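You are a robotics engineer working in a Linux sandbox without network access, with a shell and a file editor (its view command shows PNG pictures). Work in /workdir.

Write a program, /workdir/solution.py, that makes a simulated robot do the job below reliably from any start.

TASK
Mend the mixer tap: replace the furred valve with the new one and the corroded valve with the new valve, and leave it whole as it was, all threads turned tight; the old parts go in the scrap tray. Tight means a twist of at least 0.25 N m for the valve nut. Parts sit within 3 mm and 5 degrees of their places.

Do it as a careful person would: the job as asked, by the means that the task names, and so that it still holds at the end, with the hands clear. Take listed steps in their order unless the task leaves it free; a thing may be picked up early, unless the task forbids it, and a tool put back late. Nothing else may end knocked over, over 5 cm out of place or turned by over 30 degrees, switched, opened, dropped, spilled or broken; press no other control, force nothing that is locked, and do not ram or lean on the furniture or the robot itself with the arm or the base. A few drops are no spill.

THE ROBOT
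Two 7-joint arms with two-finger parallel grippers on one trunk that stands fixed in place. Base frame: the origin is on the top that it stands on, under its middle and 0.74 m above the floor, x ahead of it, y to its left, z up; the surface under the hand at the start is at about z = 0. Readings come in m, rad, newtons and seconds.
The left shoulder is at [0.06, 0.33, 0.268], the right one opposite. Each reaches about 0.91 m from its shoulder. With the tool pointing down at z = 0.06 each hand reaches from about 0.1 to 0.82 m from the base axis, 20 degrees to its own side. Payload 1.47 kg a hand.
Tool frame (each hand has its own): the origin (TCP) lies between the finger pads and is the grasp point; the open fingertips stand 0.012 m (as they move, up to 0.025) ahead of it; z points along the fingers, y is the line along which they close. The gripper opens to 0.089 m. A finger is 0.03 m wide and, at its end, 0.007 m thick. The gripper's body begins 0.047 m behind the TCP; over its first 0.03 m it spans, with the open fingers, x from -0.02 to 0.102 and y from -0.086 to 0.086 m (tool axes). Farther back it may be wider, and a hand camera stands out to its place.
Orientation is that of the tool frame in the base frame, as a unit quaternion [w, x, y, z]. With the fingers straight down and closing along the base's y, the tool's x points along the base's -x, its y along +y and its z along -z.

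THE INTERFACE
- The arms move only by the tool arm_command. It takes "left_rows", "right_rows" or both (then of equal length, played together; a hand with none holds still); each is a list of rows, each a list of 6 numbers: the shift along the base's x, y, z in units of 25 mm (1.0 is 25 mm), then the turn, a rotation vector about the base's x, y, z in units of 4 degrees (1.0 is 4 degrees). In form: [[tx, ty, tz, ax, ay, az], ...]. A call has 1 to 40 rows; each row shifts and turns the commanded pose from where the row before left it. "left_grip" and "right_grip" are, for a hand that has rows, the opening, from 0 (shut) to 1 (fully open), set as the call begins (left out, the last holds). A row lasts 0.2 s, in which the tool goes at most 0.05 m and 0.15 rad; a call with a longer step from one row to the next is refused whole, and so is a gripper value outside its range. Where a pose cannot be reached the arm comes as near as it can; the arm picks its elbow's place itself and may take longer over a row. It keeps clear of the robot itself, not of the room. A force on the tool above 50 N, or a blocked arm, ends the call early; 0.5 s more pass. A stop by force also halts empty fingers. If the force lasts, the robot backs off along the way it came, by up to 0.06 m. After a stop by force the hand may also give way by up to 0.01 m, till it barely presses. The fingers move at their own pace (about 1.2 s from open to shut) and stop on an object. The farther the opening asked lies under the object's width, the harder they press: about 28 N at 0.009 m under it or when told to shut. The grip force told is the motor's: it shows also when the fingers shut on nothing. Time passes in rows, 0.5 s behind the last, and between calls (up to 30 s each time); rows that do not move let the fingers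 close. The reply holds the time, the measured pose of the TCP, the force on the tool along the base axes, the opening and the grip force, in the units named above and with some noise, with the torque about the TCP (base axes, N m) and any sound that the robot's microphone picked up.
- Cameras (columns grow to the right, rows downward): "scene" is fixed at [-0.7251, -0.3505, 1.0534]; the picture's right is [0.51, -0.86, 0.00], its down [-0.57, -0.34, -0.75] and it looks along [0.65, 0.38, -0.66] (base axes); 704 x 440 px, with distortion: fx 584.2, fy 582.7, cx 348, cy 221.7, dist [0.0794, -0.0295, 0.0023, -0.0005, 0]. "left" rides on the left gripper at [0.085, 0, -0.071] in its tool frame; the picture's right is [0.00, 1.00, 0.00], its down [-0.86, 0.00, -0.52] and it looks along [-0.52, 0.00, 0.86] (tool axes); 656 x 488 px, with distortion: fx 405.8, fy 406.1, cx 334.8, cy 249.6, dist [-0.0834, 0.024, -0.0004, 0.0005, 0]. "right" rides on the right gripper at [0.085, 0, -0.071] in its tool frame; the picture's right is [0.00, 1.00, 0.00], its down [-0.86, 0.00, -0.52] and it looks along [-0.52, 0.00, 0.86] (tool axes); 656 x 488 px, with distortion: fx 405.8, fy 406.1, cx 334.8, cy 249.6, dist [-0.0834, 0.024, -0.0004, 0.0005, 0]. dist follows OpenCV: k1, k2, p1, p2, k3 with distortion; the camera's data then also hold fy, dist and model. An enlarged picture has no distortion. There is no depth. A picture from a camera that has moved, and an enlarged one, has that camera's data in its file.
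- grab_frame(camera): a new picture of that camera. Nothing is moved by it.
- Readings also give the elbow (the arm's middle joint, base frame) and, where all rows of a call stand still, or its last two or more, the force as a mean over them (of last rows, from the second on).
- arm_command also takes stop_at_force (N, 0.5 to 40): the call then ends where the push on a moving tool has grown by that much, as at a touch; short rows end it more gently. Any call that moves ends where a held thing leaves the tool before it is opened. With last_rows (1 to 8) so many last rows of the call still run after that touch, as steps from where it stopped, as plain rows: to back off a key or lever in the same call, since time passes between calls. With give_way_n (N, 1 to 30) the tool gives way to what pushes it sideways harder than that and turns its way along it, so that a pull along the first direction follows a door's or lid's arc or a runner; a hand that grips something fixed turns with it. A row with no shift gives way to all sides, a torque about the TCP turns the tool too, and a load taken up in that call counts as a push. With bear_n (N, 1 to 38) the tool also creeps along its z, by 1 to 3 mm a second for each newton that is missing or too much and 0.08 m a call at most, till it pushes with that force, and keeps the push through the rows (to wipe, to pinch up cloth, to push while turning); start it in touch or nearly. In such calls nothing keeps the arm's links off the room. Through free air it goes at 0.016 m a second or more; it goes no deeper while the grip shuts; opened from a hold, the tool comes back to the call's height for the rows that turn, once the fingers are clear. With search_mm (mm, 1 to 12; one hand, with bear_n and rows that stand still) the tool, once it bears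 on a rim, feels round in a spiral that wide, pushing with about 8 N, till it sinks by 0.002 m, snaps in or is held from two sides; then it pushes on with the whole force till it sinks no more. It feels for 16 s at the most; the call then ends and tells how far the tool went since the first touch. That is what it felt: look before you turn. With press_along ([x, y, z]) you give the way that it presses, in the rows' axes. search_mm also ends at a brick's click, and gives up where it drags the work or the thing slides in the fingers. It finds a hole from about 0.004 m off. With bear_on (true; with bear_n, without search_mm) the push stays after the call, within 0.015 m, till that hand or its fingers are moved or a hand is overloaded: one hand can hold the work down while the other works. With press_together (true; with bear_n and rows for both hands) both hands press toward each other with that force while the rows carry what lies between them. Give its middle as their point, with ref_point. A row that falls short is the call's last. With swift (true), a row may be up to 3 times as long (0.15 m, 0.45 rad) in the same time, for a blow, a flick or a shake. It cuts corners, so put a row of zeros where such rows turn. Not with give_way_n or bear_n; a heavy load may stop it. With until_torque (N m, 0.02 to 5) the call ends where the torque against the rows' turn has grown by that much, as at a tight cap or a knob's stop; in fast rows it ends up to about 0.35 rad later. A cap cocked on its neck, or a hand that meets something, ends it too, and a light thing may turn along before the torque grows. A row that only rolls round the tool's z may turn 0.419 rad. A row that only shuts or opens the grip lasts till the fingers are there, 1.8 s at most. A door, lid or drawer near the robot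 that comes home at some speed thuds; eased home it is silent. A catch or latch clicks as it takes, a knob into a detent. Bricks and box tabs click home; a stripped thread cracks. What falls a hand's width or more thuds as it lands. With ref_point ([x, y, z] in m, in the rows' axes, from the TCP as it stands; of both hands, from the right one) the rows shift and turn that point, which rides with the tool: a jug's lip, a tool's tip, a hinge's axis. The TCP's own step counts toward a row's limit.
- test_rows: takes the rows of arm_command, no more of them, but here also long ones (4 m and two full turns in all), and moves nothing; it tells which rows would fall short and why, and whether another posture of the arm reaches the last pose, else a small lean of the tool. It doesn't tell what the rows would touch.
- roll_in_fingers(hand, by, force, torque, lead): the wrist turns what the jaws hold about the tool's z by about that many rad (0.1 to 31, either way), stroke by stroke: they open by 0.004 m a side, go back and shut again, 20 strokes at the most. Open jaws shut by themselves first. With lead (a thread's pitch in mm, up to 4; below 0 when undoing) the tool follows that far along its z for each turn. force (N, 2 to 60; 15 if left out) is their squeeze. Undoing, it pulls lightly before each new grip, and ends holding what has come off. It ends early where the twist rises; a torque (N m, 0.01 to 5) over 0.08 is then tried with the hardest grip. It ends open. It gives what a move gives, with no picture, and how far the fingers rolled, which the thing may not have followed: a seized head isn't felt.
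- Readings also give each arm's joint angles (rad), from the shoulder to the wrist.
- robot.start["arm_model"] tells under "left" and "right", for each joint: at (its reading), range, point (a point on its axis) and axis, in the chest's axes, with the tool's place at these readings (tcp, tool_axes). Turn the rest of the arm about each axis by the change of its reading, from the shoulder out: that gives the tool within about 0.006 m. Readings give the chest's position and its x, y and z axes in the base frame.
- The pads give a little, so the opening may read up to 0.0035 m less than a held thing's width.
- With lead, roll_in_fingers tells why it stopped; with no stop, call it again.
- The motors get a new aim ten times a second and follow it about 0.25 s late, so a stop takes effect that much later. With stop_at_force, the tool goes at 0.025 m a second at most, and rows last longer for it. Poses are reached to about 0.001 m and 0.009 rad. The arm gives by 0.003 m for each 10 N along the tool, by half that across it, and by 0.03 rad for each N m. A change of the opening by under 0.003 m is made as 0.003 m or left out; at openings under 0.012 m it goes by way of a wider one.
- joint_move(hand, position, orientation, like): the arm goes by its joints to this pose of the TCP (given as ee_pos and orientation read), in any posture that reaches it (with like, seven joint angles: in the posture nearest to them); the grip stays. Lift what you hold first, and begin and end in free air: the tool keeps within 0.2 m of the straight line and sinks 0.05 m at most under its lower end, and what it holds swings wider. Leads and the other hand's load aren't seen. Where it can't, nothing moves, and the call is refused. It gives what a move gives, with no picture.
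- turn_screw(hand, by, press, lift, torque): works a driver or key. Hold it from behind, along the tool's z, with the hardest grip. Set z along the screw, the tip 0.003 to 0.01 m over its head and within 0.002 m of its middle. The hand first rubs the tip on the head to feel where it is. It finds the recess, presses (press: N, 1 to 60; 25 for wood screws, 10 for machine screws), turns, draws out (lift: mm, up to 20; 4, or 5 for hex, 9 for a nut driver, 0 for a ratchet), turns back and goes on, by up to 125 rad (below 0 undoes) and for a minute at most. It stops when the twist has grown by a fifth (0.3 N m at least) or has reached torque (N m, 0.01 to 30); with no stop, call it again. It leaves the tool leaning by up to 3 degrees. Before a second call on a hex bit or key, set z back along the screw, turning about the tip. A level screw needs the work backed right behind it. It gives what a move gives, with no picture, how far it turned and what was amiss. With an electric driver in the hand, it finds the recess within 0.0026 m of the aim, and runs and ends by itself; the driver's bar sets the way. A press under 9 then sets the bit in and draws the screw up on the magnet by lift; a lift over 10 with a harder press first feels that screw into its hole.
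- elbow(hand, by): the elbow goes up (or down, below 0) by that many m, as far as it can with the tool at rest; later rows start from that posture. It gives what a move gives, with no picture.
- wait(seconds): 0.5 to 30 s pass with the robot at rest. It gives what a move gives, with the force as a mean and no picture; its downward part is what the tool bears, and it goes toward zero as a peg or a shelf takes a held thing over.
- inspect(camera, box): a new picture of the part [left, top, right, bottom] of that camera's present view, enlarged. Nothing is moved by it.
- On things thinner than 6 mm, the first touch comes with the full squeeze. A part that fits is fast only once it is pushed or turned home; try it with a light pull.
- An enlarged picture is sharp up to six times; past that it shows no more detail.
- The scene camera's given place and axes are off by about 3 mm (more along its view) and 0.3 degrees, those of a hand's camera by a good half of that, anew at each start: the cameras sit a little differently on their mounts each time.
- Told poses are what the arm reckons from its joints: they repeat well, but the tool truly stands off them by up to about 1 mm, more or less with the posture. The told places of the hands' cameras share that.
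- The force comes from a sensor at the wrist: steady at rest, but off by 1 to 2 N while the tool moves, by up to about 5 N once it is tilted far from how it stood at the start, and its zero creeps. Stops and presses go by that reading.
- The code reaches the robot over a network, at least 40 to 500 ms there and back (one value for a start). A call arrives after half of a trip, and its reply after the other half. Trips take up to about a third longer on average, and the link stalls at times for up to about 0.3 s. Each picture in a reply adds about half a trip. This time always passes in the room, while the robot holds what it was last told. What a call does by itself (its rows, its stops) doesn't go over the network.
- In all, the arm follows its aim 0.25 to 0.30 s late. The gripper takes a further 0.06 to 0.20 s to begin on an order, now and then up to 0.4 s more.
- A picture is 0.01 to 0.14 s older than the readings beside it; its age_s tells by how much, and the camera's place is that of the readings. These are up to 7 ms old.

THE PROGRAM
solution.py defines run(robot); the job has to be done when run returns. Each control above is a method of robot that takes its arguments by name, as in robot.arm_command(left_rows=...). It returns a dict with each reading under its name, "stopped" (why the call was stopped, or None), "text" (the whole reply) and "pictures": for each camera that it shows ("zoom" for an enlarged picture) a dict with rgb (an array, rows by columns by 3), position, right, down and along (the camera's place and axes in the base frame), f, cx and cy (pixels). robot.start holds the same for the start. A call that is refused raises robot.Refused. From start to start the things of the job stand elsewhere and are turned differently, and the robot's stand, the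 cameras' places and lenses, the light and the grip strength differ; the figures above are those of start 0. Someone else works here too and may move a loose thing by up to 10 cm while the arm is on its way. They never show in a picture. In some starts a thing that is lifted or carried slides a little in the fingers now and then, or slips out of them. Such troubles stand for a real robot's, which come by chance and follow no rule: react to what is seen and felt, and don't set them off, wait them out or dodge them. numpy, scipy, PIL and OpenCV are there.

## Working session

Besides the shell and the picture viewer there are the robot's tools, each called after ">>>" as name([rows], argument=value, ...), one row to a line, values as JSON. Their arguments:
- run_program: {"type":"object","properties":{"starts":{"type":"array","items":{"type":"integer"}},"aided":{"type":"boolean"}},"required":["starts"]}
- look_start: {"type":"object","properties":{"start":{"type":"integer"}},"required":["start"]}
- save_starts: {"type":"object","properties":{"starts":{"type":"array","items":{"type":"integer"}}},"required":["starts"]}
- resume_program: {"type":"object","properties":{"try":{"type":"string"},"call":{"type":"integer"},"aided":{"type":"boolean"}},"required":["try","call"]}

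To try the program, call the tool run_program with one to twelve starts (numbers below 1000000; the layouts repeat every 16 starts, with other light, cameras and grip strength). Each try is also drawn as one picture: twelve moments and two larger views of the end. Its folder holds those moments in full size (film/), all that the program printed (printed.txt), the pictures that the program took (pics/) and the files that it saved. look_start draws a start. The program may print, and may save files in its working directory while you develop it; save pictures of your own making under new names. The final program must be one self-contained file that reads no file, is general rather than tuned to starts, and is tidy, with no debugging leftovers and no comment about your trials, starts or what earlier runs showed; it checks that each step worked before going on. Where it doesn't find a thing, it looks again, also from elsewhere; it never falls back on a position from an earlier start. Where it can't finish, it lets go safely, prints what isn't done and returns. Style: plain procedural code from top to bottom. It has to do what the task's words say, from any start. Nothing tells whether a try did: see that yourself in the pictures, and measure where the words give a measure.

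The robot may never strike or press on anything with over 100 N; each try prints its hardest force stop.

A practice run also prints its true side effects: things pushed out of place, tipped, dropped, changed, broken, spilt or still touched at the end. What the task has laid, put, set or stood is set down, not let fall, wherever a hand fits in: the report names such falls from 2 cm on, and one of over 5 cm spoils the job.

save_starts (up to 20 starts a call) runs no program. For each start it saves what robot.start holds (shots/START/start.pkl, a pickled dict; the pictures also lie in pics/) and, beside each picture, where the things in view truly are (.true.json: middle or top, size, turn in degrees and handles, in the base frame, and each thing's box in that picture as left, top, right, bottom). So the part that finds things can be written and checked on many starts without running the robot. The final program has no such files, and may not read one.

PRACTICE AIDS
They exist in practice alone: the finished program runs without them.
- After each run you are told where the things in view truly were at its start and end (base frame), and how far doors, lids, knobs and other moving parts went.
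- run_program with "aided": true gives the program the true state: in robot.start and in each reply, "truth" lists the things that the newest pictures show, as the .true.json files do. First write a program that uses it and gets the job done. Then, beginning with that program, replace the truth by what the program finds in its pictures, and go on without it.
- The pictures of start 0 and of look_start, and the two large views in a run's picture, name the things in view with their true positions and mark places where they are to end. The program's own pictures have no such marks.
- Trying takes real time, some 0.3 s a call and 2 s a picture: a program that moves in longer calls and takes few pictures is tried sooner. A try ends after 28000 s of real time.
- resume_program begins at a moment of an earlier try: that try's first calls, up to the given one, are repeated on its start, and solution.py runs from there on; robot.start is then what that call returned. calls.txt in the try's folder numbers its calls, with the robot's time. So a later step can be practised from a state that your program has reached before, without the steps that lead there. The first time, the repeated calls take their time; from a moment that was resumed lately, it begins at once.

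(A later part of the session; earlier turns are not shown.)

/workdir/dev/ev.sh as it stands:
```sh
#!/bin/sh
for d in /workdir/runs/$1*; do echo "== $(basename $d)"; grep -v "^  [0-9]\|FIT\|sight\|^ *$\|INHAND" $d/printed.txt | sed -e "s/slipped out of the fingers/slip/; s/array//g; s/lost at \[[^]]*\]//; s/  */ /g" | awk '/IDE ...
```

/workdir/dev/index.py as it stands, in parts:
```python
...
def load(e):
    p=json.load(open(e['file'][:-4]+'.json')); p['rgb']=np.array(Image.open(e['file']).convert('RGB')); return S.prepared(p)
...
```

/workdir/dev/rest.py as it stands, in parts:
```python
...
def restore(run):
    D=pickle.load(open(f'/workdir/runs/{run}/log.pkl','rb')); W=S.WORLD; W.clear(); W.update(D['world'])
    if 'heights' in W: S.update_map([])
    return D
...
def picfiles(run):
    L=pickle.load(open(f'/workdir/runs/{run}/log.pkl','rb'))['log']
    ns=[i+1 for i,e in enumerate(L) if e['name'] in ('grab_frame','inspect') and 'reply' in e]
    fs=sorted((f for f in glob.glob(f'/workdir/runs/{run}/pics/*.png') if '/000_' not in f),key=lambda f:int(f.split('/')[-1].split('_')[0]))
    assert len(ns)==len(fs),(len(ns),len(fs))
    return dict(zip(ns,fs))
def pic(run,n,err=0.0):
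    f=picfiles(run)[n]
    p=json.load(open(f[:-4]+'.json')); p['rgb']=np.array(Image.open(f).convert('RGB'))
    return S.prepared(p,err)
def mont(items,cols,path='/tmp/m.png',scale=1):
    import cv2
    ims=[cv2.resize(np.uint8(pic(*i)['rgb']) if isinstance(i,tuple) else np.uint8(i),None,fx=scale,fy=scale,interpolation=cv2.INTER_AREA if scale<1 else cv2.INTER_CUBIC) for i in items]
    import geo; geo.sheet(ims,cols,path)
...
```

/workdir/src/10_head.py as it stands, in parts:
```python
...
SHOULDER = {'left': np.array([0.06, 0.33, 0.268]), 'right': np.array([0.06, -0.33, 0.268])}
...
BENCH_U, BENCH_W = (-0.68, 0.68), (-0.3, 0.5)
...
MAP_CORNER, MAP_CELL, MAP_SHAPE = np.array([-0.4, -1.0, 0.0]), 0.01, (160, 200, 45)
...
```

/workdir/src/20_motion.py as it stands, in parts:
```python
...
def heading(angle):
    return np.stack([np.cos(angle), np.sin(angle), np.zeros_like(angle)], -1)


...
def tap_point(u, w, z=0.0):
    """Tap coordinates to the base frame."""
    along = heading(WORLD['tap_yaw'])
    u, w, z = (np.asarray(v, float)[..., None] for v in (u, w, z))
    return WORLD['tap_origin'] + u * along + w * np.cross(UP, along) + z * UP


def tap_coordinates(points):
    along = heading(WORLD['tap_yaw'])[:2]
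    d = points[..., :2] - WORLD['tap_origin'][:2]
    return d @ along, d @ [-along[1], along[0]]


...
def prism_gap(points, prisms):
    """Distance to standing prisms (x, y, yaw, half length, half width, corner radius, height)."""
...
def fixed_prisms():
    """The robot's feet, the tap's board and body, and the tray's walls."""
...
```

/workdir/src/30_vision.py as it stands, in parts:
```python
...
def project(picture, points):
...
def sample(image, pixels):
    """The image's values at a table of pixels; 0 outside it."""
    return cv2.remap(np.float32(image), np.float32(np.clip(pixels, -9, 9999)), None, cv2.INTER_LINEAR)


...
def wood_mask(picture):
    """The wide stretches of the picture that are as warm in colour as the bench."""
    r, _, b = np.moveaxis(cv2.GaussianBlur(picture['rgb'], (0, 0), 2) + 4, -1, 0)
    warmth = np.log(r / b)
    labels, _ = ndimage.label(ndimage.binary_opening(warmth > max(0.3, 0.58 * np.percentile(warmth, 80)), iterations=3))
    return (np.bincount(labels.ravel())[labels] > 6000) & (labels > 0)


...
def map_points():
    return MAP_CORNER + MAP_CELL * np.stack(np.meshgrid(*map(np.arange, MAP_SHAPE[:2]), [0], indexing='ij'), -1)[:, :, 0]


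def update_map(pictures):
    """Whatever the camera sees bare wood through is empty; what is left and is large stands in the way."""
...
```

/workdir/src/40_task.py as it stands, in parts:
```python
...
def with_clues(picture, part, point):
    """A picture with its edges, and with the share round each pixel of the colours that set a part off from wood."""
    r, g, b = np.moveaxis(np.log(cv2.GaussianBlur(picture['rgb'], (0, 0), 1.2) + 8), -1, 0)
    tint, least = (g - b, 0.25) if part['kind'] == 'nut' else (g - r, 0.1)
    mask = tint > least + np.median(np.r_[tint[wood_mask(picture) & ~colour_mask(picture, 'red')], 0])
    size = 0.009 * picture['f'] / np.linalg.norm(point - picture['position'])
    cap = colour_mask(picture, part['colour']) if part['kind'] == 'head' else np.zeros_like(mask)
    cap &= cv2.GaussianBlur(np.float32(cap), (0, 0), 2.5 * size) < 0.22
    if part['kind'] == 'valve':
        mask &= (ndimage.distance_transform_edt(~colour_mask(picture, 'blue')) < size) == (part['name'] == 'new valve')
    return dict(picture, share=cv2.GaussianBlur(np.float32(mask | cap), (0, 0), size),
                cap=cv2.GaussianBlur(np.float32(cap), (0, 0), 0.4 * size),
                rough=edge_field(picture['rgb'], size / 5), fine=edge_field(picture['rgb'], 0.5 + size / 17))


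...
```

>>> run_program(starts=[49,58,55,64], aided=true)

```text
start 49: the program ran to its end; ended at 1518 s after 770 calls; force stops 0; side effects: none; picture: runs/028_start49/film.png
truly, at the start (base frame, m): new valve middle [0.21, 0.177, 0.033], turned -136.0 degrees; tap shroud middle [0.205, -0.11, 0.117], turned -90.0 degrees; tap shroud middle [0.205, -0.29, 0.117], turned -90.0 degrees; hot tap head middle [0.205, -0.11, 0.15], turned -90.0 degrees; cold tap head middle [0.205, -0.29, 0.15], turned -90.0 degrees; mixer tap leaflet middle [0.456, -0.503, 0.133], turned -89.0 degrees; scrap tray middle [0.272, -0.543, 0.014], turned -95.0 degrees
truly, at the end (base frame, m): new valve middle [0.21, 0.177, 0.033], turned -136.0 degrees; tap shroud middle [0.205, -0.111, 0.117], turned 21.0 degrees; tap shroud middle [0.623, 0.052, 0.015], turned -12.0 degrees; hot tap head middle [0.205, -0.11, 0.15], turned 0.0 degrees; valve nut middle [0.205, -0.29, 0.111], turned -90.0 degrees; cold tap head middle [0.358, -0.09, 0.016], turned -163.0 degrees; furred valve middle [0.272, -0.543, 0.037], turned 29.0 degrees; corroded valve middle [0.205, -0.29, 0.121], turned -90.0 degrees; valve block middle [0.205, 0.08, 0.008], turned -90.0 degrees

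start 58: the program ran to its end; ended at 1550 s after 803 calls; force stops 0; side effects: none; picture: runs/028_start58/film.png
truly, at the start (base frame, m): new valve middle [0.188, 0.548, 0.033], turned -4.0 degrees; tap shroud middle [0.255, 0.34, 0.117], turned -90.0 degrees; new valve middle [0.319, 0.332, 0.033], turned -114.0 degrees; tap shroud middle [0.255, 0.16, 0.117], turned -90.0 degrees; hot tap head middle [0.255, 0.34, 0.15], turned -90.0 degrees; cold tap head middle [0.255, 0.16, 0.15], turned -90.0 degrees; tap scrap top [0.154, -0.053, 0.004], turned -126.0 degrees; mixer tap leaflet middle [0.524, -0.109, 0.133], turned -78.0 degrees
truly, at the end (base frame, m): tap shroud middle [0.256, 0.34, 0.117], turned -88.0 degrees; tap shroud middle [0.256, 0.159, 0.117], turned -90.0 degrees; hot tap head middle [0.255, 0.34, 0.15], turned -92.0 degrees; cold tap head middle [0.255, 0.16, 0.15], turned 135.0 degrees; furred valve middle [0.154, -0.055, 0.037], turned -180.0 degrees; corroded valve middle [0.186, -0.04, 0.037], turned -165.0 degrees; tap scrap top [0.154, -0.053, 0.004], turned -126.0 degrees; mixer tap leaflet middle [0.524, -0.109, 0.133], turned -78.0 degrees

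start 55: the program ran to its end; ended at 1378 s after 747 calls; force stops 1, the hardest at 50 N; side effects: tap worn hot was dropped, not set down; picture: runs/028_start55/film.png
truly, at the start (base frame, m): new valve middle [0.024, 0.218, 0.033], turned -25.0 degrees; tap shroud middle [0.205, -0.01, 0.117], turned -90.0 degrees; new valve middle [0.098, -0.077, 0.033], turned 91.0 degrees; tap shroud middle [0.205, -0.19, 0.117], turned -90.0 degrees; hot tap head middle [0.205, -0.01, 0.15], turned -90.0 degrees; cold tap head middle [0.205, -0.19, 0.15], turned -90.0 degrees; mixer tap leaflet middle [0.452, -0.417, 0.133], turned -80.0 degrees; scrap tray middle [0.198, -0.394, 0.014], turned -111.0 degrees
truly, at the end (base frame, m): new valve middle [0.024, 0.218, 0.033], turned -25.0 degrees; tap shroud middle [0.205, -0.011, 0.117], turned -49.0 degrees; tap shroud middle [0.471, -0.1, 0.015], turned -30.0 degrees; hot tap head middle [0.205, -0.01, 0.15], turned -45.0 degrees; valve nut middle [0.206, -0.139, 0.094], turned -29.0 degrees; cold tap head middle [0.35, 0.04, 0.016], turned -45.0 degrees; furred valve middle [0.169, -0.368, 0.016], turned 136.0 degrees; corroded valve middle [0.205, -0.19, 0.121], turned -80.0 degrees; tap scrap top [0.167, -0.403, 0.004], turned -95.0 degrees; mixer tap leaflet middle [0.316, -0.501, 0.133], turned -91.0 degrees; valve block middle [0.205, 0.18, 0.008], turned -90.0 degrees; scrap tray middle [0.167, -0.403, 0.014], turned -95.0 degrees

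start 64: the program ran to its end; ended at 1713 s after 974 calls; force stops 0; side effects: none; picture: runs/028_start64/film.png
truly, at the start (base frame, m): new valve middle [0.258, 0.363, 0.033], turned -178.0 degrees; tap shroud middle [0.155, 0.19, 0.117], turned -90.0 degrees; new valve middle [0.263, 0.54, 0.033], turned 106.0 degrees; tap shroud middle [0.155, 0.01, 0.117], turned -90.0 degrees; hot tap head middle [0.155, 0.19, 0.15], turned -90.0 degrees; cold tap head middle [0.155, 0.01, 0.15], turned -90.0 degrees; tap scrap top [0.058, -0.142, 0.004], turned -56.0 degrees; mixer tap leaflet middle [0.439, -0.085, 0.133], turned -104.0 degrees; valve block middle [0.155, 0.38, 0.008], turned -90.0 degrees
truly, at the end (base frame, m): tap shroud middle [0.155, 0.191, 0.117], turned -91.0 degrees; tap shroud middle [0.156, 0.009, 0.117], turned -90.0 degrees; hot tap head middle [0.155, 0.19, 0.15], turned 91.0 degrees; cold tap head middle [0.155, 0.01, 0.15], turned -90.0 degrees; furred valve middle [0.061, -0.143, 0.037], turned 52.0 degrees; corroded valve middle [0.041, -0.115, 0.037], turned -73.0 degrees; tap scrap top [0.058, -0.142, 0.004], turned -56.0 degrees; mixer tap leaflet middle [0.439, -0.085, 0.133], turned -104.0 degrees
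```

```bash
cd /workdir && dev/ev.sh 028
```

```text
== 028_start49
D the hot head slip | id0.93  -> bench [ 0.4856 -0.2435 0.0213] tilt 90 truth ('hot tap head', [0.486, -0.243, 0.022], 90, 153.0)
D the hot shroud slip | id0.82  -> bench [ 0.299 -0.0085 0.0152] tilt 180 truth ('tap shroud', [0.298, -0.009, 0.015], 180, -55.0)
D the hot nut slip | id1.43  -> bench [ 0.3534 -0.0786 0.0078] tilt 0 truth ('valve nut', [0.352, -0.079, 0.008], 0, -37.0)
D the new valve slip | id0.75  -> bench [ 0.3206 -0.2244 0.012 ] tilt 90 truth ('new valve', [0.321, -0.224, 0.012], 90, -28.0)
the new valve was not between the fingers | id0.71  -> bench [ 0.3202 -0.225 0.012 ] tilt 90 truth ('new valve', [0.321, -0.224, 0.012], 90, -28.0)
the new valve was not between the fingers | id0.73  -> bench [ 0.3202 -0.2248 0.012 ] tilt 90 truth ('new valve', [0.321, -0.224, 0.012], 90, -28.0)
the new valve was not between the fingers | id0.81  -> bench [ 0.3194 -0.2242 0.012 ] tilt 90 truth ('new valve', [0.321, -0.224, 0.012], 90, -28.0)
the hot nut is not where it was | id1.42  -> bench [ 0.3351 -0.117 0.0078] tilt 0 truth ('valve nut', [0.335, -0.116, 0.008], 0, -38.0)
D the cold head slip |  -> loose [ 0.2064 -0.2894 0.1498] tilt 0 truth ('cold tap head', [0.205, -0.29, 0.151], 0, -88.0)
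D the cold shroud slip |  -> loose [ 0.2064 -0.2894 0.1172] tilt 0 truth ('tap shroud', [0.204, -0.29, 0.117], 0, -87.0)
the cold shroud slip | id0.92  -> bench [0.6245 0.0508 0.0152] tilt 0 truth ('tap shroud', [0.623, 0.052, 0.015], 0, -12.0)
not finished: the nut cannot be reached | cpu 174 | 

== 028_start55
D the hot head slip | id1.14  -> bench [0.316 0.0745 0.0162] tilt 0 truth ('hot tap head', [0.318, 0.075, 0.016], 0, -81.0)
D the hot shroud slip |  -> loose [ 0.2039 -0.0106 0.1172] tilt 0 truth ('tap shroud', [0.213, -0.005, 0.136], 31, -72.0)
D the hot nut slip | id0.77  -> bench [0.2573 0.0943 0.0078] tilt 180 truth ('valve nut', [0.259, 0.095, 0.008], 180, 128.0)
D the hot valve slip | id0.66  -> tray [ 0.202 -0.3611 0.016 ] tilt 90 truth ('furred valve', [0.203, -0.361, 0.016], 90, 120.0)
D the new valve slip |  -> loose [ 0.2039 -0.0106 0.121 ] tilt 0 truth ('new valve', [0.205, -0.01, 0.121], 0, -130.0)
D the cold shroud slip | id1.19  -> bench [ 0.4712 -0.0992 0.0152] tilt 0 truth ('tap shroud', [0.471, -0.1, 0.015], 0, -30.0)
D the cold nut slip |  -> loose [ 0.2046 -0.1894 0.116 ] tilt 0 truth None
the cold nut was not between the fingers |  -> loose [ 0.2046 -0.1894 0.116 ] tilt 0 truth None
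the cold nut was not between the fingers | id0.23 id0.17  -> lost [ 0.2046 -0.1894 0.116 ] tilt 0 truth None
not finished: the right arm was stopped on its way | cpu 105 | 

== 028_start58
D the hot shroud slip |  -> loose [0.2554 0.3394 0.1172] tilt 0 truth ('tap shroud', [0.254, 0.34, 0.117], 0, -87.0)
D the hot nut slip |  -> loose [0.2554 0.3394 0.116 ] tilt 0 truth ('valve nut', [0.255, 0.34, 0.116], 0, -30.0)
D the new valve slip | id0.00 id0.81  -> bench [0.3194 0.3146 0.033 ] tilt 0 truth ('new valve', [0.319, 0.316, 0.033], 0, -120.0)
D the hot head slip |  -> loose [0.2554 0.3394 0.1498] tilt 0 truth ('hot tap head', [0.255, 0.34, 0.151], 0, -91.0)
D the cold shroud slip |  -> loose [0.2554 0.1591 0.1172] tilt 0 truth ('tap shroud', [0.255, 0.16, 0.117], 0, -90.0)
D the cold nut slip |  -> loose [0.2554 0.1591 0.116 ] tilt 0 truth None
D the cold head slip | id0.60 id0.00 id0.37  -> bench [0.4029 0.1375 0.0213] tilt 90 truth ('cold tap head', [0.403, 0.137, 0.022], 90, 129.0)
cpu 104 | 

== 028_start64
D the hot head slip | id0.84  -> bench [0.2273 0.2947 0.0162] tilt 180 truth ('hot tap head', [0.228, 0.293, 0.016], 180, 110.0)
D the hot nut slip |  -> loose [0.1542 0.1906 0.116 ] tilt 0 truth ('valve nut', [0.155, 0.19, 0.116], 0, 56.0)
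D the hot valve slip | id0.58 id0.00  -> bench [0.2517 0.191 0.012 ] tilt 90 truth ('furred valve', [0.251, 0.193, 0.012], 90, 33.0)
the hot valve was not between the fingers | id0.70  -> bench [0.3769 0.3315 0.012 ] tilt 90 truth ('furred valve', [0.377, 0.331, 0.012], 90, -47.0)
D the hot shroud slip | id1.18  -> bench [0.305 0.19 0.0152] tilt 0 truth ('tap shroud', [0.305, 0.189, 0.015], 0, -76.0)
D the cold head slip |  -> loose [0.1554 0.0102 0.1498] tilt 0 truth ('cold tap head', [0.155, 0.01, 0.15], 0, -90.0)
D the cold shroud slip | id1.15  -> bench [ 0.2423 -0.1392 0.0152] tilt 0 truth ('tap shroud', [0.241, -0.14, 0.015], 0, 165.0)
D the cold valve slip |  -> loose [0.1554 0.0102 0.121 ] tilt 0 truth ('corroded valve', [0.155, 0.01, 0.121], 0, -89.0)
D the new valve slip | id0.74  -> bench [0.2632 0.5391 0.033 ] tilt 0 truth ('new valve', [0.263, 0.54, 0.033], 0, 102.0)
cpu 151 | 
```

```bash
cd /workdir && tail -n 42 runs/028_start55/printed.txt | cut -c1-210 | grep -v "^ *$"; echo ======; tail -n 26 runs/028_start49/printed.txt | cut -c1-210 | grep -v "^ *$"
```

```text
   sight 0.09[ 0.19 -0.15  0.08]
  704 r 1314 8 [0.3954 0.0590 0.2343 60 -14] j3 0.06 F[0.2 0.0 0.8] Tz -0.03 op 0.0887 g 0 travel<view<search<seek head pan, tilt: [-0.072, 1.164]
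  705 pic right snap<view<search<seek
   sight
  707 r 1319 13 [0.1027 0.0002 0.2735 60 1] j3 0.27 F[0.6 -0.3 0.3] Tz -0.03 op 0.0887 g 0 travel<view<search<seek head pan, tilt: [-0.072, 1.164]
  708 pic right snap<view<search<seek
   sight
  710 r 1322 4 [0.0957 -0.0497 0.2810 60 -0] j3 0.23 F[0.2 0.5 0.4] Tz -0.03 op 0.0887 g 0 travel<view<search<seek head pan, tilt: [-0.072, 1.164]
  711 r 1324 JM [0.2749 -0.1462 0.2801 19 -0] j3 0.01 F[0.5 0.0 0.4] Tz -0.03 op 0.0887 g 0 travel<view<search<seek head pan, tilt: [-0.072, 1.164]
  712 r 1326 JM [0.3401 -0.3707 0.2798 -30 -0] j3 0.00 F[0.6 0.0 0.7] Tz -0.02 op 0.0887 g 0 travel<view<search<seek head pan, tilt: [-0.072, 1.164]
  714 r 1328 5 [0.3397 -0.3703 0.2950 -30 16] j3 0.07 F[0.3 0.6 0.5] Tz -0.06 op 0.0887 g 0 travel<view<search<seek head pan, tilt: [-0.072, 1.164]
  715 pic right snap<view<search<seek
   sight
  717 r 1332 8 [0.2275 -0.3502 0.2346 0 -14] j3 -0.09 F[0.6 0.0 0.6] Tz -0.02 op 0.0887 g 0 travel<view<search<seek head pan, tilt: [-0.072, 1.164]
  718 pic right snap<view<search<seek
   sight
  720 r 1336 9 [0.4000 -0.3298 0.3801 7 -0] j3 -0.07 F[0.7 -0.2 0.7] Tz -0.02 op 0.0887 g 0 retire<make_room<travel<view head pan, tilt: [-0.072, 1.164]
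  722 l 1340 11 [0.4051 0.2081 0.2741 30 1] j3 0.24 F[0.7 -0.2 0.6] Tz 0.01 op 0.0887 g 0 travel<view<search<seek head pan, tilt: [-0.072, 1.164]
  723 pic left snap<view<search<seek
   sight
  725 l 1344 11 [0.5647 0.0160 0.2738 90 1] j3 0.41 F[0.6 -0.1 0.5] Tz 0.01 op 0.0887 g 0 travel<view<search<seek head pan, tilt: [-0.072, 1.164]
  726 pic left snap<view<search<seek
   sight
  728 l 1349 10 [0.3142 0.1716 0.2204 90 0] j3 0.31 F[0.8 -0.5 1.0] Tz 0.00 op 0.0887 g 0 travel<view<search<seek head pan, tilt: [-0.072, 1.164]
  729 l 1352 JM [0.1024 0.0329 0.2203 0 0] j3 -0.02 F[0.7 -0.2 1.1] Tz 0.01 op 0.0887 g 0 travel<view<search<seek head pan, tilt: [-0.072, 1.164]
  731 l 1354 6 [0.0860 0.1503 0.2949 -0 15] j3 0.17 F[1.1 -0.6 0.2] Tz 0.03 op 0.0887 g 0 travel<view<search<seek head pan, tilt: [-0.072, 1.164]
  732 pic left snap<view<search<seek
   sight
  734 l 1359 5 [0.1040 0.0195 0.2794 0 0] j3 -0.02 F[0.6 -0.7 0.7] Tz 0.00 op 0.0887 g 0 retire<make_room<travel<view head pan, tilt: [-0.072, 1.164]
  735 l 1362 JM [0.2822 0.1071 0.2804 36 -0] j3 0.03 F[0.7 -0.2 1.0] Tz 0.01 op 0.0887 g 0 retire<make_room<travel<view head pan, tilt: [-0.072, 1.164]
  737 l 1364 5 [0.3004 0.0897 0.3795 37 -0] j3 0.05 F[0.8 -0.2 0.8] Tz 0.00 op 0.0887 g 0 retire<make_room<travel<view head pan, tilt: [-0.072, 1.164]
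  739 r 1368 14 [0.5645 -0.1658 0.2347 90 -14] j3 0.08 F[0.3 0.5 0.9] Tz -0.03 op 0.0887 g 0 travel<view<search<seek head pan, tilt: [-0.072, 1.164]
  740 pic right snap<view<search<seek
   sight
  742 r 1372 15 [0.3974 -0.3798 0.2498 90 -13] j3 -0.11 F[2.7 -0.6 3.9] Tz -0.02 op 0.0887 g 0 travel<view<search<seek head pan, tilt: [-0.072, 1.164] | stops so far: 1, the hardest at 50 N | stopped in row 12 
   SEEK cold nut lost at [ 0.205 -0.189  0.   ] -> lost [ 0.2046 -0.1894  0.116 ] tilt 0 truth None
not finished: the right arm was stopped on its way
  744 r 1375 5 [0.3978 -0.3782 0.3495 89 -0] j3 -0.22 F[0.6 -0.1 0.5] Tz -0.02 op 0.0887 g 0 retire<withdraw<stand_back head pan, tilt: [-0.072, 1.164] | stops so far: 1, the hardest at 50 N
  745 r 1376 JM [0.3890 -0.4184 0.3502 83 0] j3 0.00 F[0.7 -0.3 0.5] Tz -0.03 op 0.0887 g 0 retire<withdraw<stand_back head pan, tilt: [-0.072, 1.164] | stops so far: 1, the hardest at 50 N
  747 r 1378 3 [0.3885 -0.4182 0.3793 83 -0] j3 0.00 F[0.7 0.4 0.3] Tz -0.03 op 0.0887 g 0 retire<withdraw<stand_back head pan, tilt: [-0.072, 1.164] | stops so far: 1, the hardest at 50 N
cpu 105
======
  745 l 1470 18 [0.4800 -0.1502 0.1583 -45 0] j3 -0.21 F[0.0 -1.0 0.2] Tz -0.01 op 0.0280 g 1 travel<park<strip head pan, tilt: [-0.578, 1.168] | heard: thud | stops so far: 3 | stopped in row 18 (left hand): t
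  746 l 1472 1 [0.4799 -0.1502 0.1582 -45 0] j3 -0.21 F[0.1 -1.0 -0.1] Tz -0.01 op 0.0621 g 0 set_jaws<check_hold<travel<park head pan, tilt: [-0.578, 1.168] | stops so far: 3
  747 l 1474 3 [0.4802 -0.1502 0.2203 -45 0] j3 -0.21 F[0.0 -1.1 -0.1] Tz -0.02 op 0.0621 g 0 straight<check_hold<travel<park head pan, tilt: [-0.578, 1.168] | stops so far: 3
the cold shroud slipped out of the fingers
  749 l 1477 7 [0.4617 -0.1189 0.2955 -60 31] j3 -0.16 F[-0.1 -0.8 -0.4] Tz 0.04 op 0.0888 g 0 travel<view<search<seek head pan, tilt: [-0.578, 1.168] | stops so far: 3
  750 pic left snap<view<search<seek
   sight 0.61[0.62 0.05 0.01] 0.25[ 0.29 -0.14  0.03] 0.24[ 0.52 -0.29  0.03] 0.20[ 0.52 -0.29  0.03]
  752 l 1484 12 [0.6216 0.0581 0.1333 -60 16] j3 -0.27 F[-0.1 -1.0 0.0] Tz 0.03 op 0.0888 g 0 travel<view<search<seek head pan, tilt: [-0.578, 1.168] | stops so far: 3
  753 pic left snap<view<search<seek
  755 l 1491 25 [0.6217 0.0498 0.1323 60 16] j3 -0.73 F[0.2 -1.0 -0.1] Tz 0.02 op 0.0888 g 0 travel<view<search<seek head pan, tilt: [-0.578, 1.168] | stops so far: 3
  756 pic left snap<view<search<seek
   IDENT 3 [0.624 0.053 0.012] 0.92 (array([0.624, 0.051, 0.015]), array([0., 0., 1.]), 'bench')
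   SEEK cold shroud lost at [ 0.48 -0.15  0.  ] -> bench [0.6245 0.0508 0.0152] tilt 0 truth ('tap shroud', [0.623, 0.052, 0.015], 0, -12.0)
  758 l 1501 12 [0.4625 0.1288 0.2803 60 -0] j3 -0.82 F[0.0 -1.1 -0.1] Tz -0.01 op 0.0528 g 0 travel<unscrew<strip head pan, tilt: [-0.578, 1.168] | stops so far: 3
  759 l 1504 JM [0.1627 -0.1080 0.2800 -118 -0] j3 0.05 F[0.1 -1.2 0.1] Tz -0.02 op 0.0528 g 0 travel<unscrew<strip head pan, tilt: [-0.578, 1.168] | stops so far: 3
  760 test left hand would fall short: row 10 (row 10: the arm would meet the other arm; short by 0.019 m and 0.0 rad; no clear posture reaches the last pose from here; it does with the tool turned by [-0.227, 
  761 test left hand would fall short: row 17 (row 17: the arm would meet the other arm; short by 0.01 m and 0.017 rad; no clear posture reaches the last pose from here; it does with the tool turned by [-0.227,
  763 l 1508 5 [0.1985 0.0197 0.2805 -107 0] j3 -0.03 F[-0.2 -1.1 0.2] Tz -0.02 op 0.0528 g 0 retire<withdraw<travel<unscrew head pan, tilt: [-0.578, 1.168] | stops so far: 3
  764 l 1510 JM [0.3006 0.0897 0.2804 -94 -0] j3 0.01 F[0.0 -1.3 0.0] Tz -0.01 op 0.0528 g 0 retire<withdraw<travel<unscrew head pan, tilt: [-0.578, 1.168] | stops so far: 3
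  766 l 1512 6 [0.2996 0.0893 0.3798 -86 0] j3 0.03 F[0.3 -1.0 -0.1] Tz -0.02 op 0.0528 g 0 retire<withdraw<travel<unscrew head pan, tilt: [-0.578, 1.168] | stops so far: 3
  768 l 1515 5 [0.2787 0.0697 0.3714 -91 -0] j3 0.07 F[0.2 -1.3 -0.3] Tz 0.00 op 0.0528 g 0 travel<unscrew<strip head pan, tilt: [-0.578, 1.168] | stops so far: 3
  769 l 1517 JM [0.1707 0.0088 0.3711 -112 0] j3 0.02 F[0.1 -1.0 0.0] Tz -0.01 op 0.0528 g 0 travel<unscrew<strip head pan, tilt: [-0.578, 1.168] | stops so far: 3
  770 test left hand would fall short: row 14 (row 14: the arm would meet the other arm; short by 0.014 m and 0.052 rad; no clear posture reaches the last pose from here; it does with the tool turned by [-0.227
not finished: the nut cannot be reached
cpu 174
```

View /workdir/runs/028_start55/film.png

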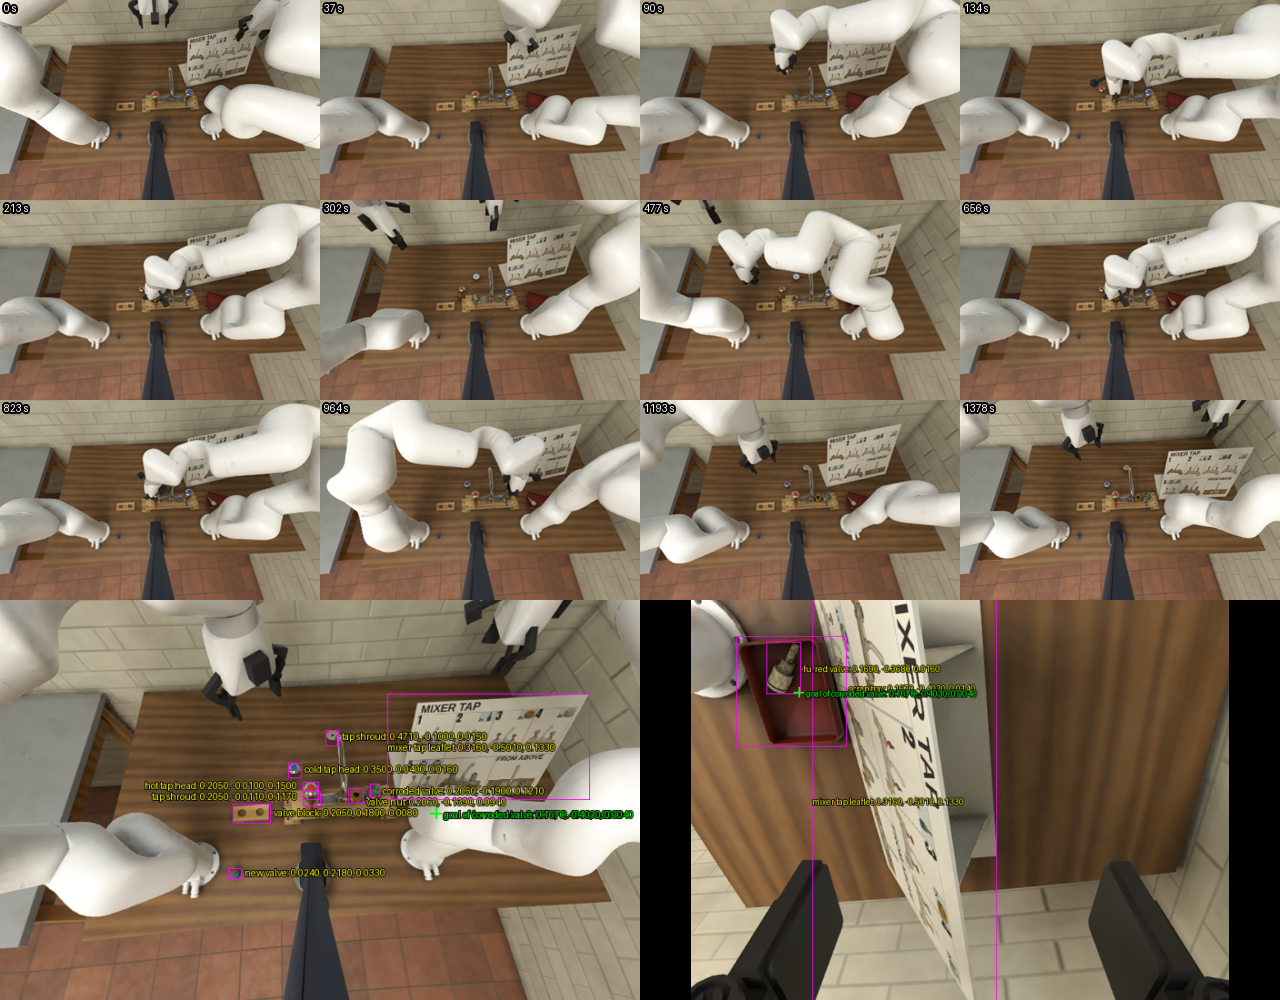

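```bash
cd /workdir/dev && cat > s6.py <<'EOF'
from rest import *
import cv2
run=sys.argv[1]; D=restore(run); W=S.WORLD; fin=W.pop('heights'); W.pop('bare')
leaf=[t for e in D['log'] if 'reply' in e for t in e['reply'].get('truth',[]) if 'leaflet' in t['name']][0]; print(leaf)
c=np.array(leaf['centre']); i,j=((c-S.MAP_CORNER)/S.MAP_CELL)[:2].astype(int)
ims=[]; last=None
for n,f in picfiles(run).items():
    e=D['log'][n-1]
    if any(k in e['who'] for k in ('view<search','survey','find_tap','map_round')) and 'view' in e['who']:
        p=pic(run,n); S.update_map([p]); v=(W['clutter'][i-15:i+15,j-20:j+20]==0).sum()
        if last is not None and v<0.93*last and n>60:
            print(n,e['who'],last,v); ims+=[p['rgb'],np.dstack([S.wood_mask(p)*255]*3),cv2.resize(np.dstack([W['heights'][i-25:i+24,j-33:j+33]*900]*3),(656,488),interpolation=0)]
        last=v
mont(ims[:18],6,scale=0.42)
EOF
python3 s6.py 028_start55
```

```text
{'name': 'mixer tap leaflet', 'centre': [0.452, -0.417, 0.133], 'size': [0.42, 0.193, 0.265], 'yaw': -80.0, 'tilt': 0, 'foot_top_z': [0.0, 0.265]}
518 snap<view<search<seek 26210 23606
634 snap<view<search<seek 22460 17244
705 snap<view<search<seek 17192 15714
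```

View /tmp/m.png

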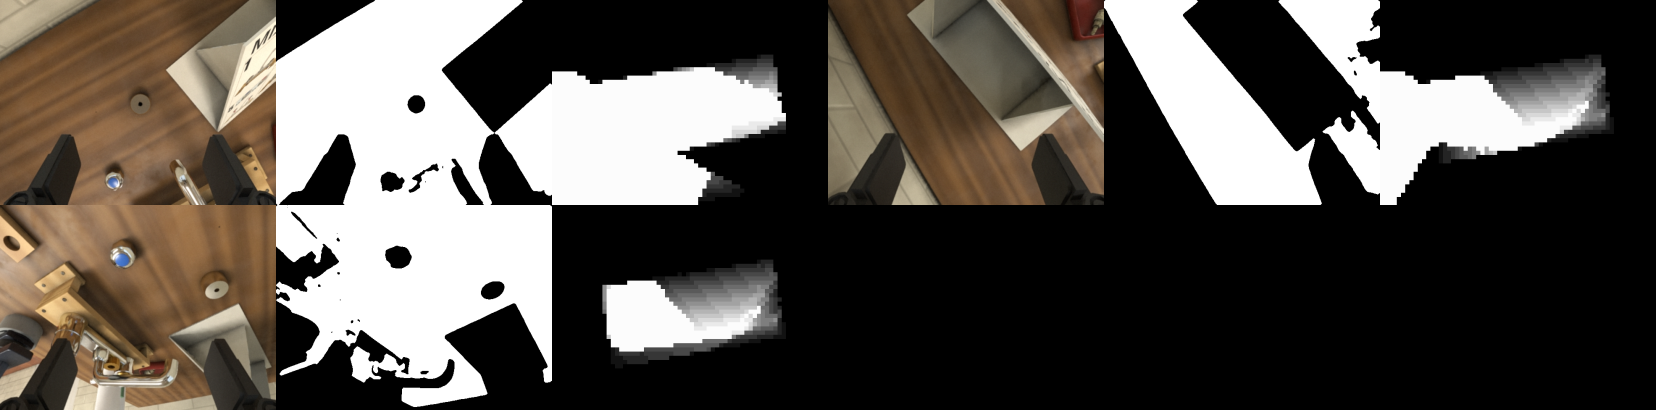

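```bash
cd /workdir/dev && cat > s7.py <<'EOF'
from rest import *
import cv2
Z=np.arange(0,S.TALLEST,0.02)
def new_map(pictures,W):
    ground=S.map_points(); empty=W.setdefault('empty',np.zeros((len(Z),*S.MAP_SHAPE[:2]),bool))
    for p in pictures:
        wood=S.wood_mask(p); d=ndimage.distance_transform_edt(np.pad(wood[1:-1,1:-1],1))
        for k,z in enumerate(Z):
            pts=ground+z*S.UP
            empty[k]|=S.sample(d,S.project(p,pts))*((pts-p['position'])@p['along'])/p['f']>(0.012 if k else 0.001)
    h=(~empty*(Z+0.02)[:,None,None]).max(0)
    unknown=(S.tap_coordinates(ground)[1]>S.BENCH_W[0])&(S.prism_gap(ground,S.fixed_prisms())>0.06)
    large=ndimage.binary_opening(np.pad(ndimage.binary_closing(np.pad(~empty[0],2,mode='edge'),np.ones((3,3)))[2:-2,2:-2]&unknown,4,mode='edge'),np.ones((7,7)))[4:-4,4:-4]
    return ndimage.grey_dilation(h*large,3)
ims=[]
for run in sys.argv[1:]:
    D=restore(run); W=S.WORLD; W.pop('heights'); W.pop('bare')
    ps=[pic(run,n) for n in picfiles(run) if any(k in D['log'][n-1]['who'] for k in ('survey','find_tap','map_round')+('view<search',)*(run=='028_start55')) and 'view' in D['log'][n-1]['who']]
    S.update_map(ps); old=(W['clutter']==0).sum(2)*0.01; new=new_map(ps,W)
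    leaf=[t for e in D['log'] if 'reply' in e for t in e['reply'].get('truth',[]) if 'leaflet' in t['name']][0]
    for h in (old,new):
        im=cv2.resize(np.uint8(np.dstack([h*850]*3)),None,fx=2,fy=2,interpolation=0)
        px=lambda p:((np.asarray(p)-S.MAP_CORNER)/0.005)[...,[1,0]].astype(np.int32)
        a=np.radians(leaf['yaw']); box=np.array([np.array(leaf['centre'])+i*0.21*S.heading(a)+j*0.0965*S.heading(a+np.pi/2) for i,j in((1,1),(1,-1),(-1,-1),(-1,1))])
        cv2.polylines(im,[px(box)],True,(0,200,0),1); cv2.polylines(im,[px(S.tap_point([-.15,.15,.15,-.15],[-.045,-.045,.045,.045]))],True,(255,200,0),1)
        cv2.circle(im,tuple(map(int,px(W['tray'][0]))),10,(255,0,0),1)
        for s in S.SHOULDER.values(): cv2.circle(im,tuple(map(int,px(s))),11,(0,150,255),1)
        cv2.putText(im,run[4:]+' %d'%len(ps),(3,14),0,0.5,(255,0,255),1); ims.append(im[40:280])
mont(ims,4)
EOF
python3 s7.py 028_start55 028_start49 028_start58 028_start64 027_start20 027_start53 027_start40 027_start25 027_start28 027_start29 027_start30 026_start19
```

```text
(no output)
```

View /tmp/m.png

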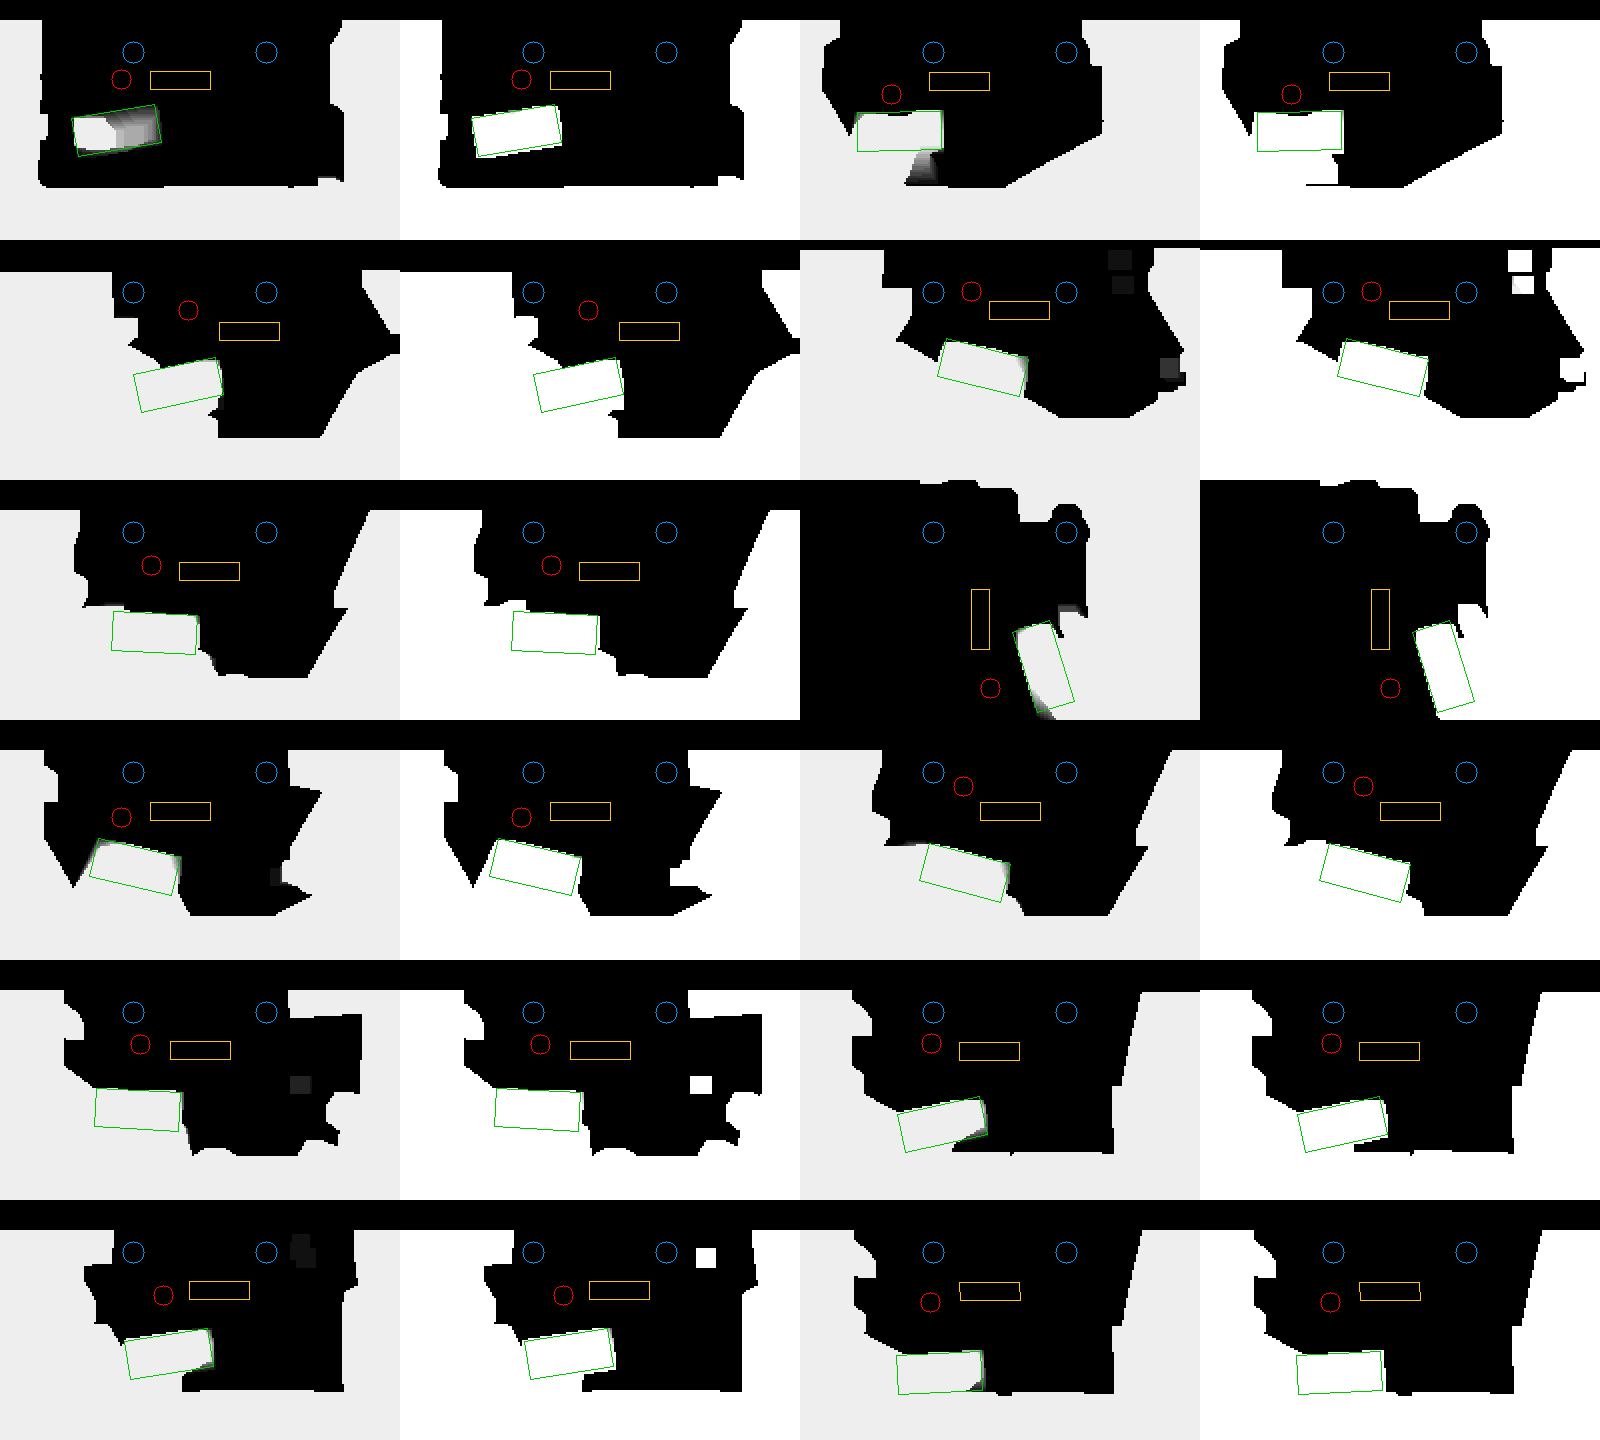

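```bash
cd /workdir && for r in 028_start49 028_start64; do grep -n -B7 "valve was not between" runs/$r/printed.txt | sed 's/head pan, tilt: \[[^]]*\]//; s/stops so far: [0-9]*//' | cut -c1-220; done; grep -A14 "SEEK new valve" runs/028_start49/printed.txt | tail -n 14 | sed 's/head pan, tilt: \[[^]]*\]//' | cut -c1-200; python3 - <<'EOF'
import pickle,glob,numpy as np,collections
moved=collections.Counter()
for f in sorted(glob.glob('/workdir/runs/02[4-8]*/log.pkl')):
    D=pickle.load(open(f,'rb'))
    for name in ('mixer tap leaflet','scrap tray','valve block'):
        c=np.array([t['centre'] for e in D['log'] if 'reply' in e for t in e['reply'].get('truth') or [] if t['name']==name])
        if len(c) and np.ptp(c,axis=0).max()>0.004: print(f.split('/')[-2],name,np.ptp(c,axis=0))
EOF
```

```text
201-  248 r 475 33 [0.3544 -0.1162 0.0599 -106 68] j3 0.08 F[-0.1 0.6 0.3] Tz 0.01 op 0.0392 g 0 travel<go_over<pick_up<fit 
202-  250 pic right snap<look_again<pick_up<fit
203-   FIT new valve [ 0.318  -0.2258  0.012 ] score 0.84 truth ('new valve', [0.321, -0.224, 0.012], 90)
204-  251 r 477 1 [0.3517 -0.1179 0.0596 -106 68] j3 0.08 F[0.1 0.6 0.5] Tz -0.03 op 0.0392 g 0 straight<pick_up<fit 
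205-  252 r 481 27 [0.3338 -0.1813 0.0346 -106 67] j3 0.06 F[0.3 -0.5 1.8] Tz -0.07 op 0.0392 g 0 feel_down<close_on<pick_up<fit  | stopped in row 16 (right hand): touch
206-  253 r 482 13 [0.3337 -0.1799 0.0348 -106 68] j3 0.06 F[0.4 0.1 4.3] Tz -0.07 op 0.0392 g 0 feel_down<close_on<pick_up<fit  | stopped in row 2 (right hand): touch
207-  254 r 484 3 [0.3513 -0.1183 0.0587 -106 69] j3 0.06 F[-0.6 0.7 -0.1] Tz 0.07 op 0.0392 g 0 straight<close_on<pick_up<fit 
208:the new valve was not between the fingers
--
221-  269 r 519 3 [0.3544 -0.1164 0.0597 -106 68] j3 1.95 F[-0.1 0.3 0.4] Tz -0.01 op 0.0392 g 0 travel<go_over<pick_up<fit 
222-  271 pic right snap<look_again<pick_up<fit
223-   FIT new valve [ 0.318  -0.2256  0.012 ] score 0.87 truth ('new valve', [0.321, -0.224, 0.012], 90)
224-  272 r 521 1 [0.3515 -0.1165 0.0599 -106 68] j3 1.95 F[-0.3 0.5 0.4] Tz 0.02 op 0.0392 g 0 straight<pick_up<fit 
225-  273 r 525 27 [0.3329 -0.1823 0.0347 -106 67] j3 2.05 F[-0.2 0.2 1.5] Tz 0.00 op 0.0392 g 0 feel_down<close_on<pick_up<fit  | stopped in row 17 (right hand): touch
226-  274 r 526 13 [0.3335 -0.1817 0.0347 -106 67] j3 2.05 F[-1.0 1.0 4.2] Tz 0.07 op 0.0392 g 0 feel_down<close_on<pick_up<fit  | stopped in row 2 (right hand): touch
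227-  275 r 527 3 [0.3504 -0.1164 0.0588 -106 69] j3 2.05 F[0.0 0.0 0.5] Tz -0.03 op 0.0392 g 0 straight<close_on<pick_up<fit 
228:the new valve was not between the fingers
--
241-  290 r 566 3 [0.3541 -0.1165 0.0605 -106 68] j3 0.28 F[-0.2 0.4 0.6] Tz 0.02 op 0.0387 g 0 travel<go_over<pick_up<fit 
242-  292 pic right snap<look_again<pick_up<fit
243-   FIT new valve [ 0.318  -0.2258  0.012 ] score 0.89 truth ('new valve', [0.321, -0.224, 0.012], 90)
244-  293 r 568 1 [0.3521 -0.1184 0.0592 -107 68] j3 0.25 F[-0.3 0.2 0.8] Tz 0.02 op 0.0387 g 0 straight<pick_up<fit 
245-  294 r 573 27 [0.3328 -0.1866 0.0337 -106 67] j3 0.23 F[0.3 -0.2 4.0] Tz -0.02 op 0.0387 g 0 feel_down<close_on<pick_up<fit  | stopped in row 22 (right hand): touch
246-  295 r 574 10 [0.3327 -0.1866 0.0341 -106 67] j3 0.23 F[-0.2 0.5 0.7] Tz 0.02 op 0.0387 g 0 feel_down<close_on<pick_up<fit  | stopped in row 2 (right hand): touch
247-  296 r 576 3 [0.3516 -0.1190 0.0587 -107 68] j3 0.22 F[-0.2 0.1 0.5] Tz -0.01 op 0.0387 g 0 straight<close_on<pick_up<fit 
248:the new valve was not between the fingers
239-  286 l 518 27 [0.3167 0.2773 0.0325 45 -28] j3 -0.17 F[-0.3 -0.1 0.7] Tz 0.03 op 0.0388 g 0 feel_down<close_on<pick_up<scrap 
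240-  287 l 519 1 [0.3182 0.2768 0.0328 45 -28] j3 -0.17 F[-0.5 0.2 0.5] Tz 0.04 op 0.0388 g 0 settle<close_on<pick_up<scrap 
241-  288 l 520 1 [0.3169 0.2764 0.0325 45 -28] j3 -0.17 F[-0.3 0.1 0.7] Tz 0.03 op 0.0388 g 0 settle<close_on<pick_up<scrap 
242-  289 l 521 1 [0.3170 0.2765 0.0325 45 -28] j3 -0.17 F[-0.3 0.1 0.7] Tz 0.03 op 0.0388 g 0 settle<close_on<pick_up<scrap 
243-  290 l 522 1 [0.3179 0.2772 0.0324 45 -28] j3 -0.17 F[-0.4 0.1 0.8] Tz 0.03 op 0.0000 g 23 set_jaws<close_on<pick_up<scrap 
244-  291 l 524 1 [0.3179 0.2772 0.0324 45 -28] j3 -0.17 F[-0.2 0.1 0.6] Tz 0.02 op 0.0388 g 0 set_jaws<close_on<pick_up<scrap 
245-  292 l 525 3 [0.3469 0.3047 0.1112 45 -28] j3 -0.22 F[-0.4 0.0 0.5] Tz 0.01 op 0.0388 g 0 straight<close_on<pick_up<scrap 
246:the hot valve was not between the fingers
  307 r 598 5 [0.4702 -0.1452 0.1631 30 -0] j3 -0.55 F[-0.3 0.2 0.3] Tz -0.01 op 0.0392 g 0 travel<go_over<pick_up<fit 
  308 r 602 JM [0.4284 -0.0712 0.1635 -111 -0] j3 -0.40 F[0.3 0.0 0.2] Tz -0.01 op 0.0392 g 0 travel<go_over<pick_up<fit 
  310 r 606 15 [0.3622 -0.1198 0.0587 -110 68] j3 -0.30 F[0.0 0.8 0.4] Tz 0.02 op 0.0392 g 0 travel<go_over<pick_up<fit 
  312 pic right snap<look_again<pick_up<fit
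   FIT new valve [ 0.3167 -0.2248  0.012 ] score 0.68 truth ('new valve', [0.321, -0.224, 0.012], 90)
  313 r 608 1 [0.3587 -0.1197 0.0604 -110 68] j3 -0.30 F[0.0 0.3 0.4] Tz -0.01 op 0.0392 g 0 straight<pick_up<fit 
  314 r 612 27 [0.3363 -0.1798 0.0340 -110 67] j3 -0.32 F[-0.2 0.2 0.2] Tz 0.01 op 0.0392 g 0 feel_down<close_on<pick_up<fit  | stopped in row 17 (right hand): touch
  315 r 616 13 [0.3302 -0.1950 0.0279 -111 69] j3 -0.32 F[0.2 0.2 0.6] Tz -0.03 op 0.0392 g 0 feel_down<close_on<pick_up<fit 
  316 r 617 1 [0.3301 -0.1948 0.0279 -111 69] j3 -0.32 F[-0.1 0.5 0.7] Tz 0.02 op 0.0240 g 28 set_jaws<close_on<pick_up<fit 
  317 r 619 4 [0.3299 -0.1951 0.0725 -111 68] j3 -0.34 F[-0.2 0.7 -0.1] Tz 0.04 op 0.0240 g 28 straight<pick_up<fit 
  319 r 639 40 [0.5443 -0.1772 0.2387 40 -20] j3 0.08 F[0.1 0.2 -0.9] Tz -0.01 op 0.0240 g 28 travel<park<fit 
  320 r 641 7 [0.4552 -0.1491 0.1860 30 -22] j3 0.10 F[0.7 0.4 -0.3] Tz 0.00 op 0.0240 g 28 travel<park<fit 
  322 pic right snap<park<fit
  323 r 644 3 [0.4145 -0.1715 0.1111 30 -21] j3 0.10 F[1.1 0.4 0.0] Tz -0.03 op 0.0240 g 28 straight<park<fit 
028_start55 mixer tap leaflet [0.155 0.084 0.011]
028_start55 scrap tray [0.031 0.009 0.   ]
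```

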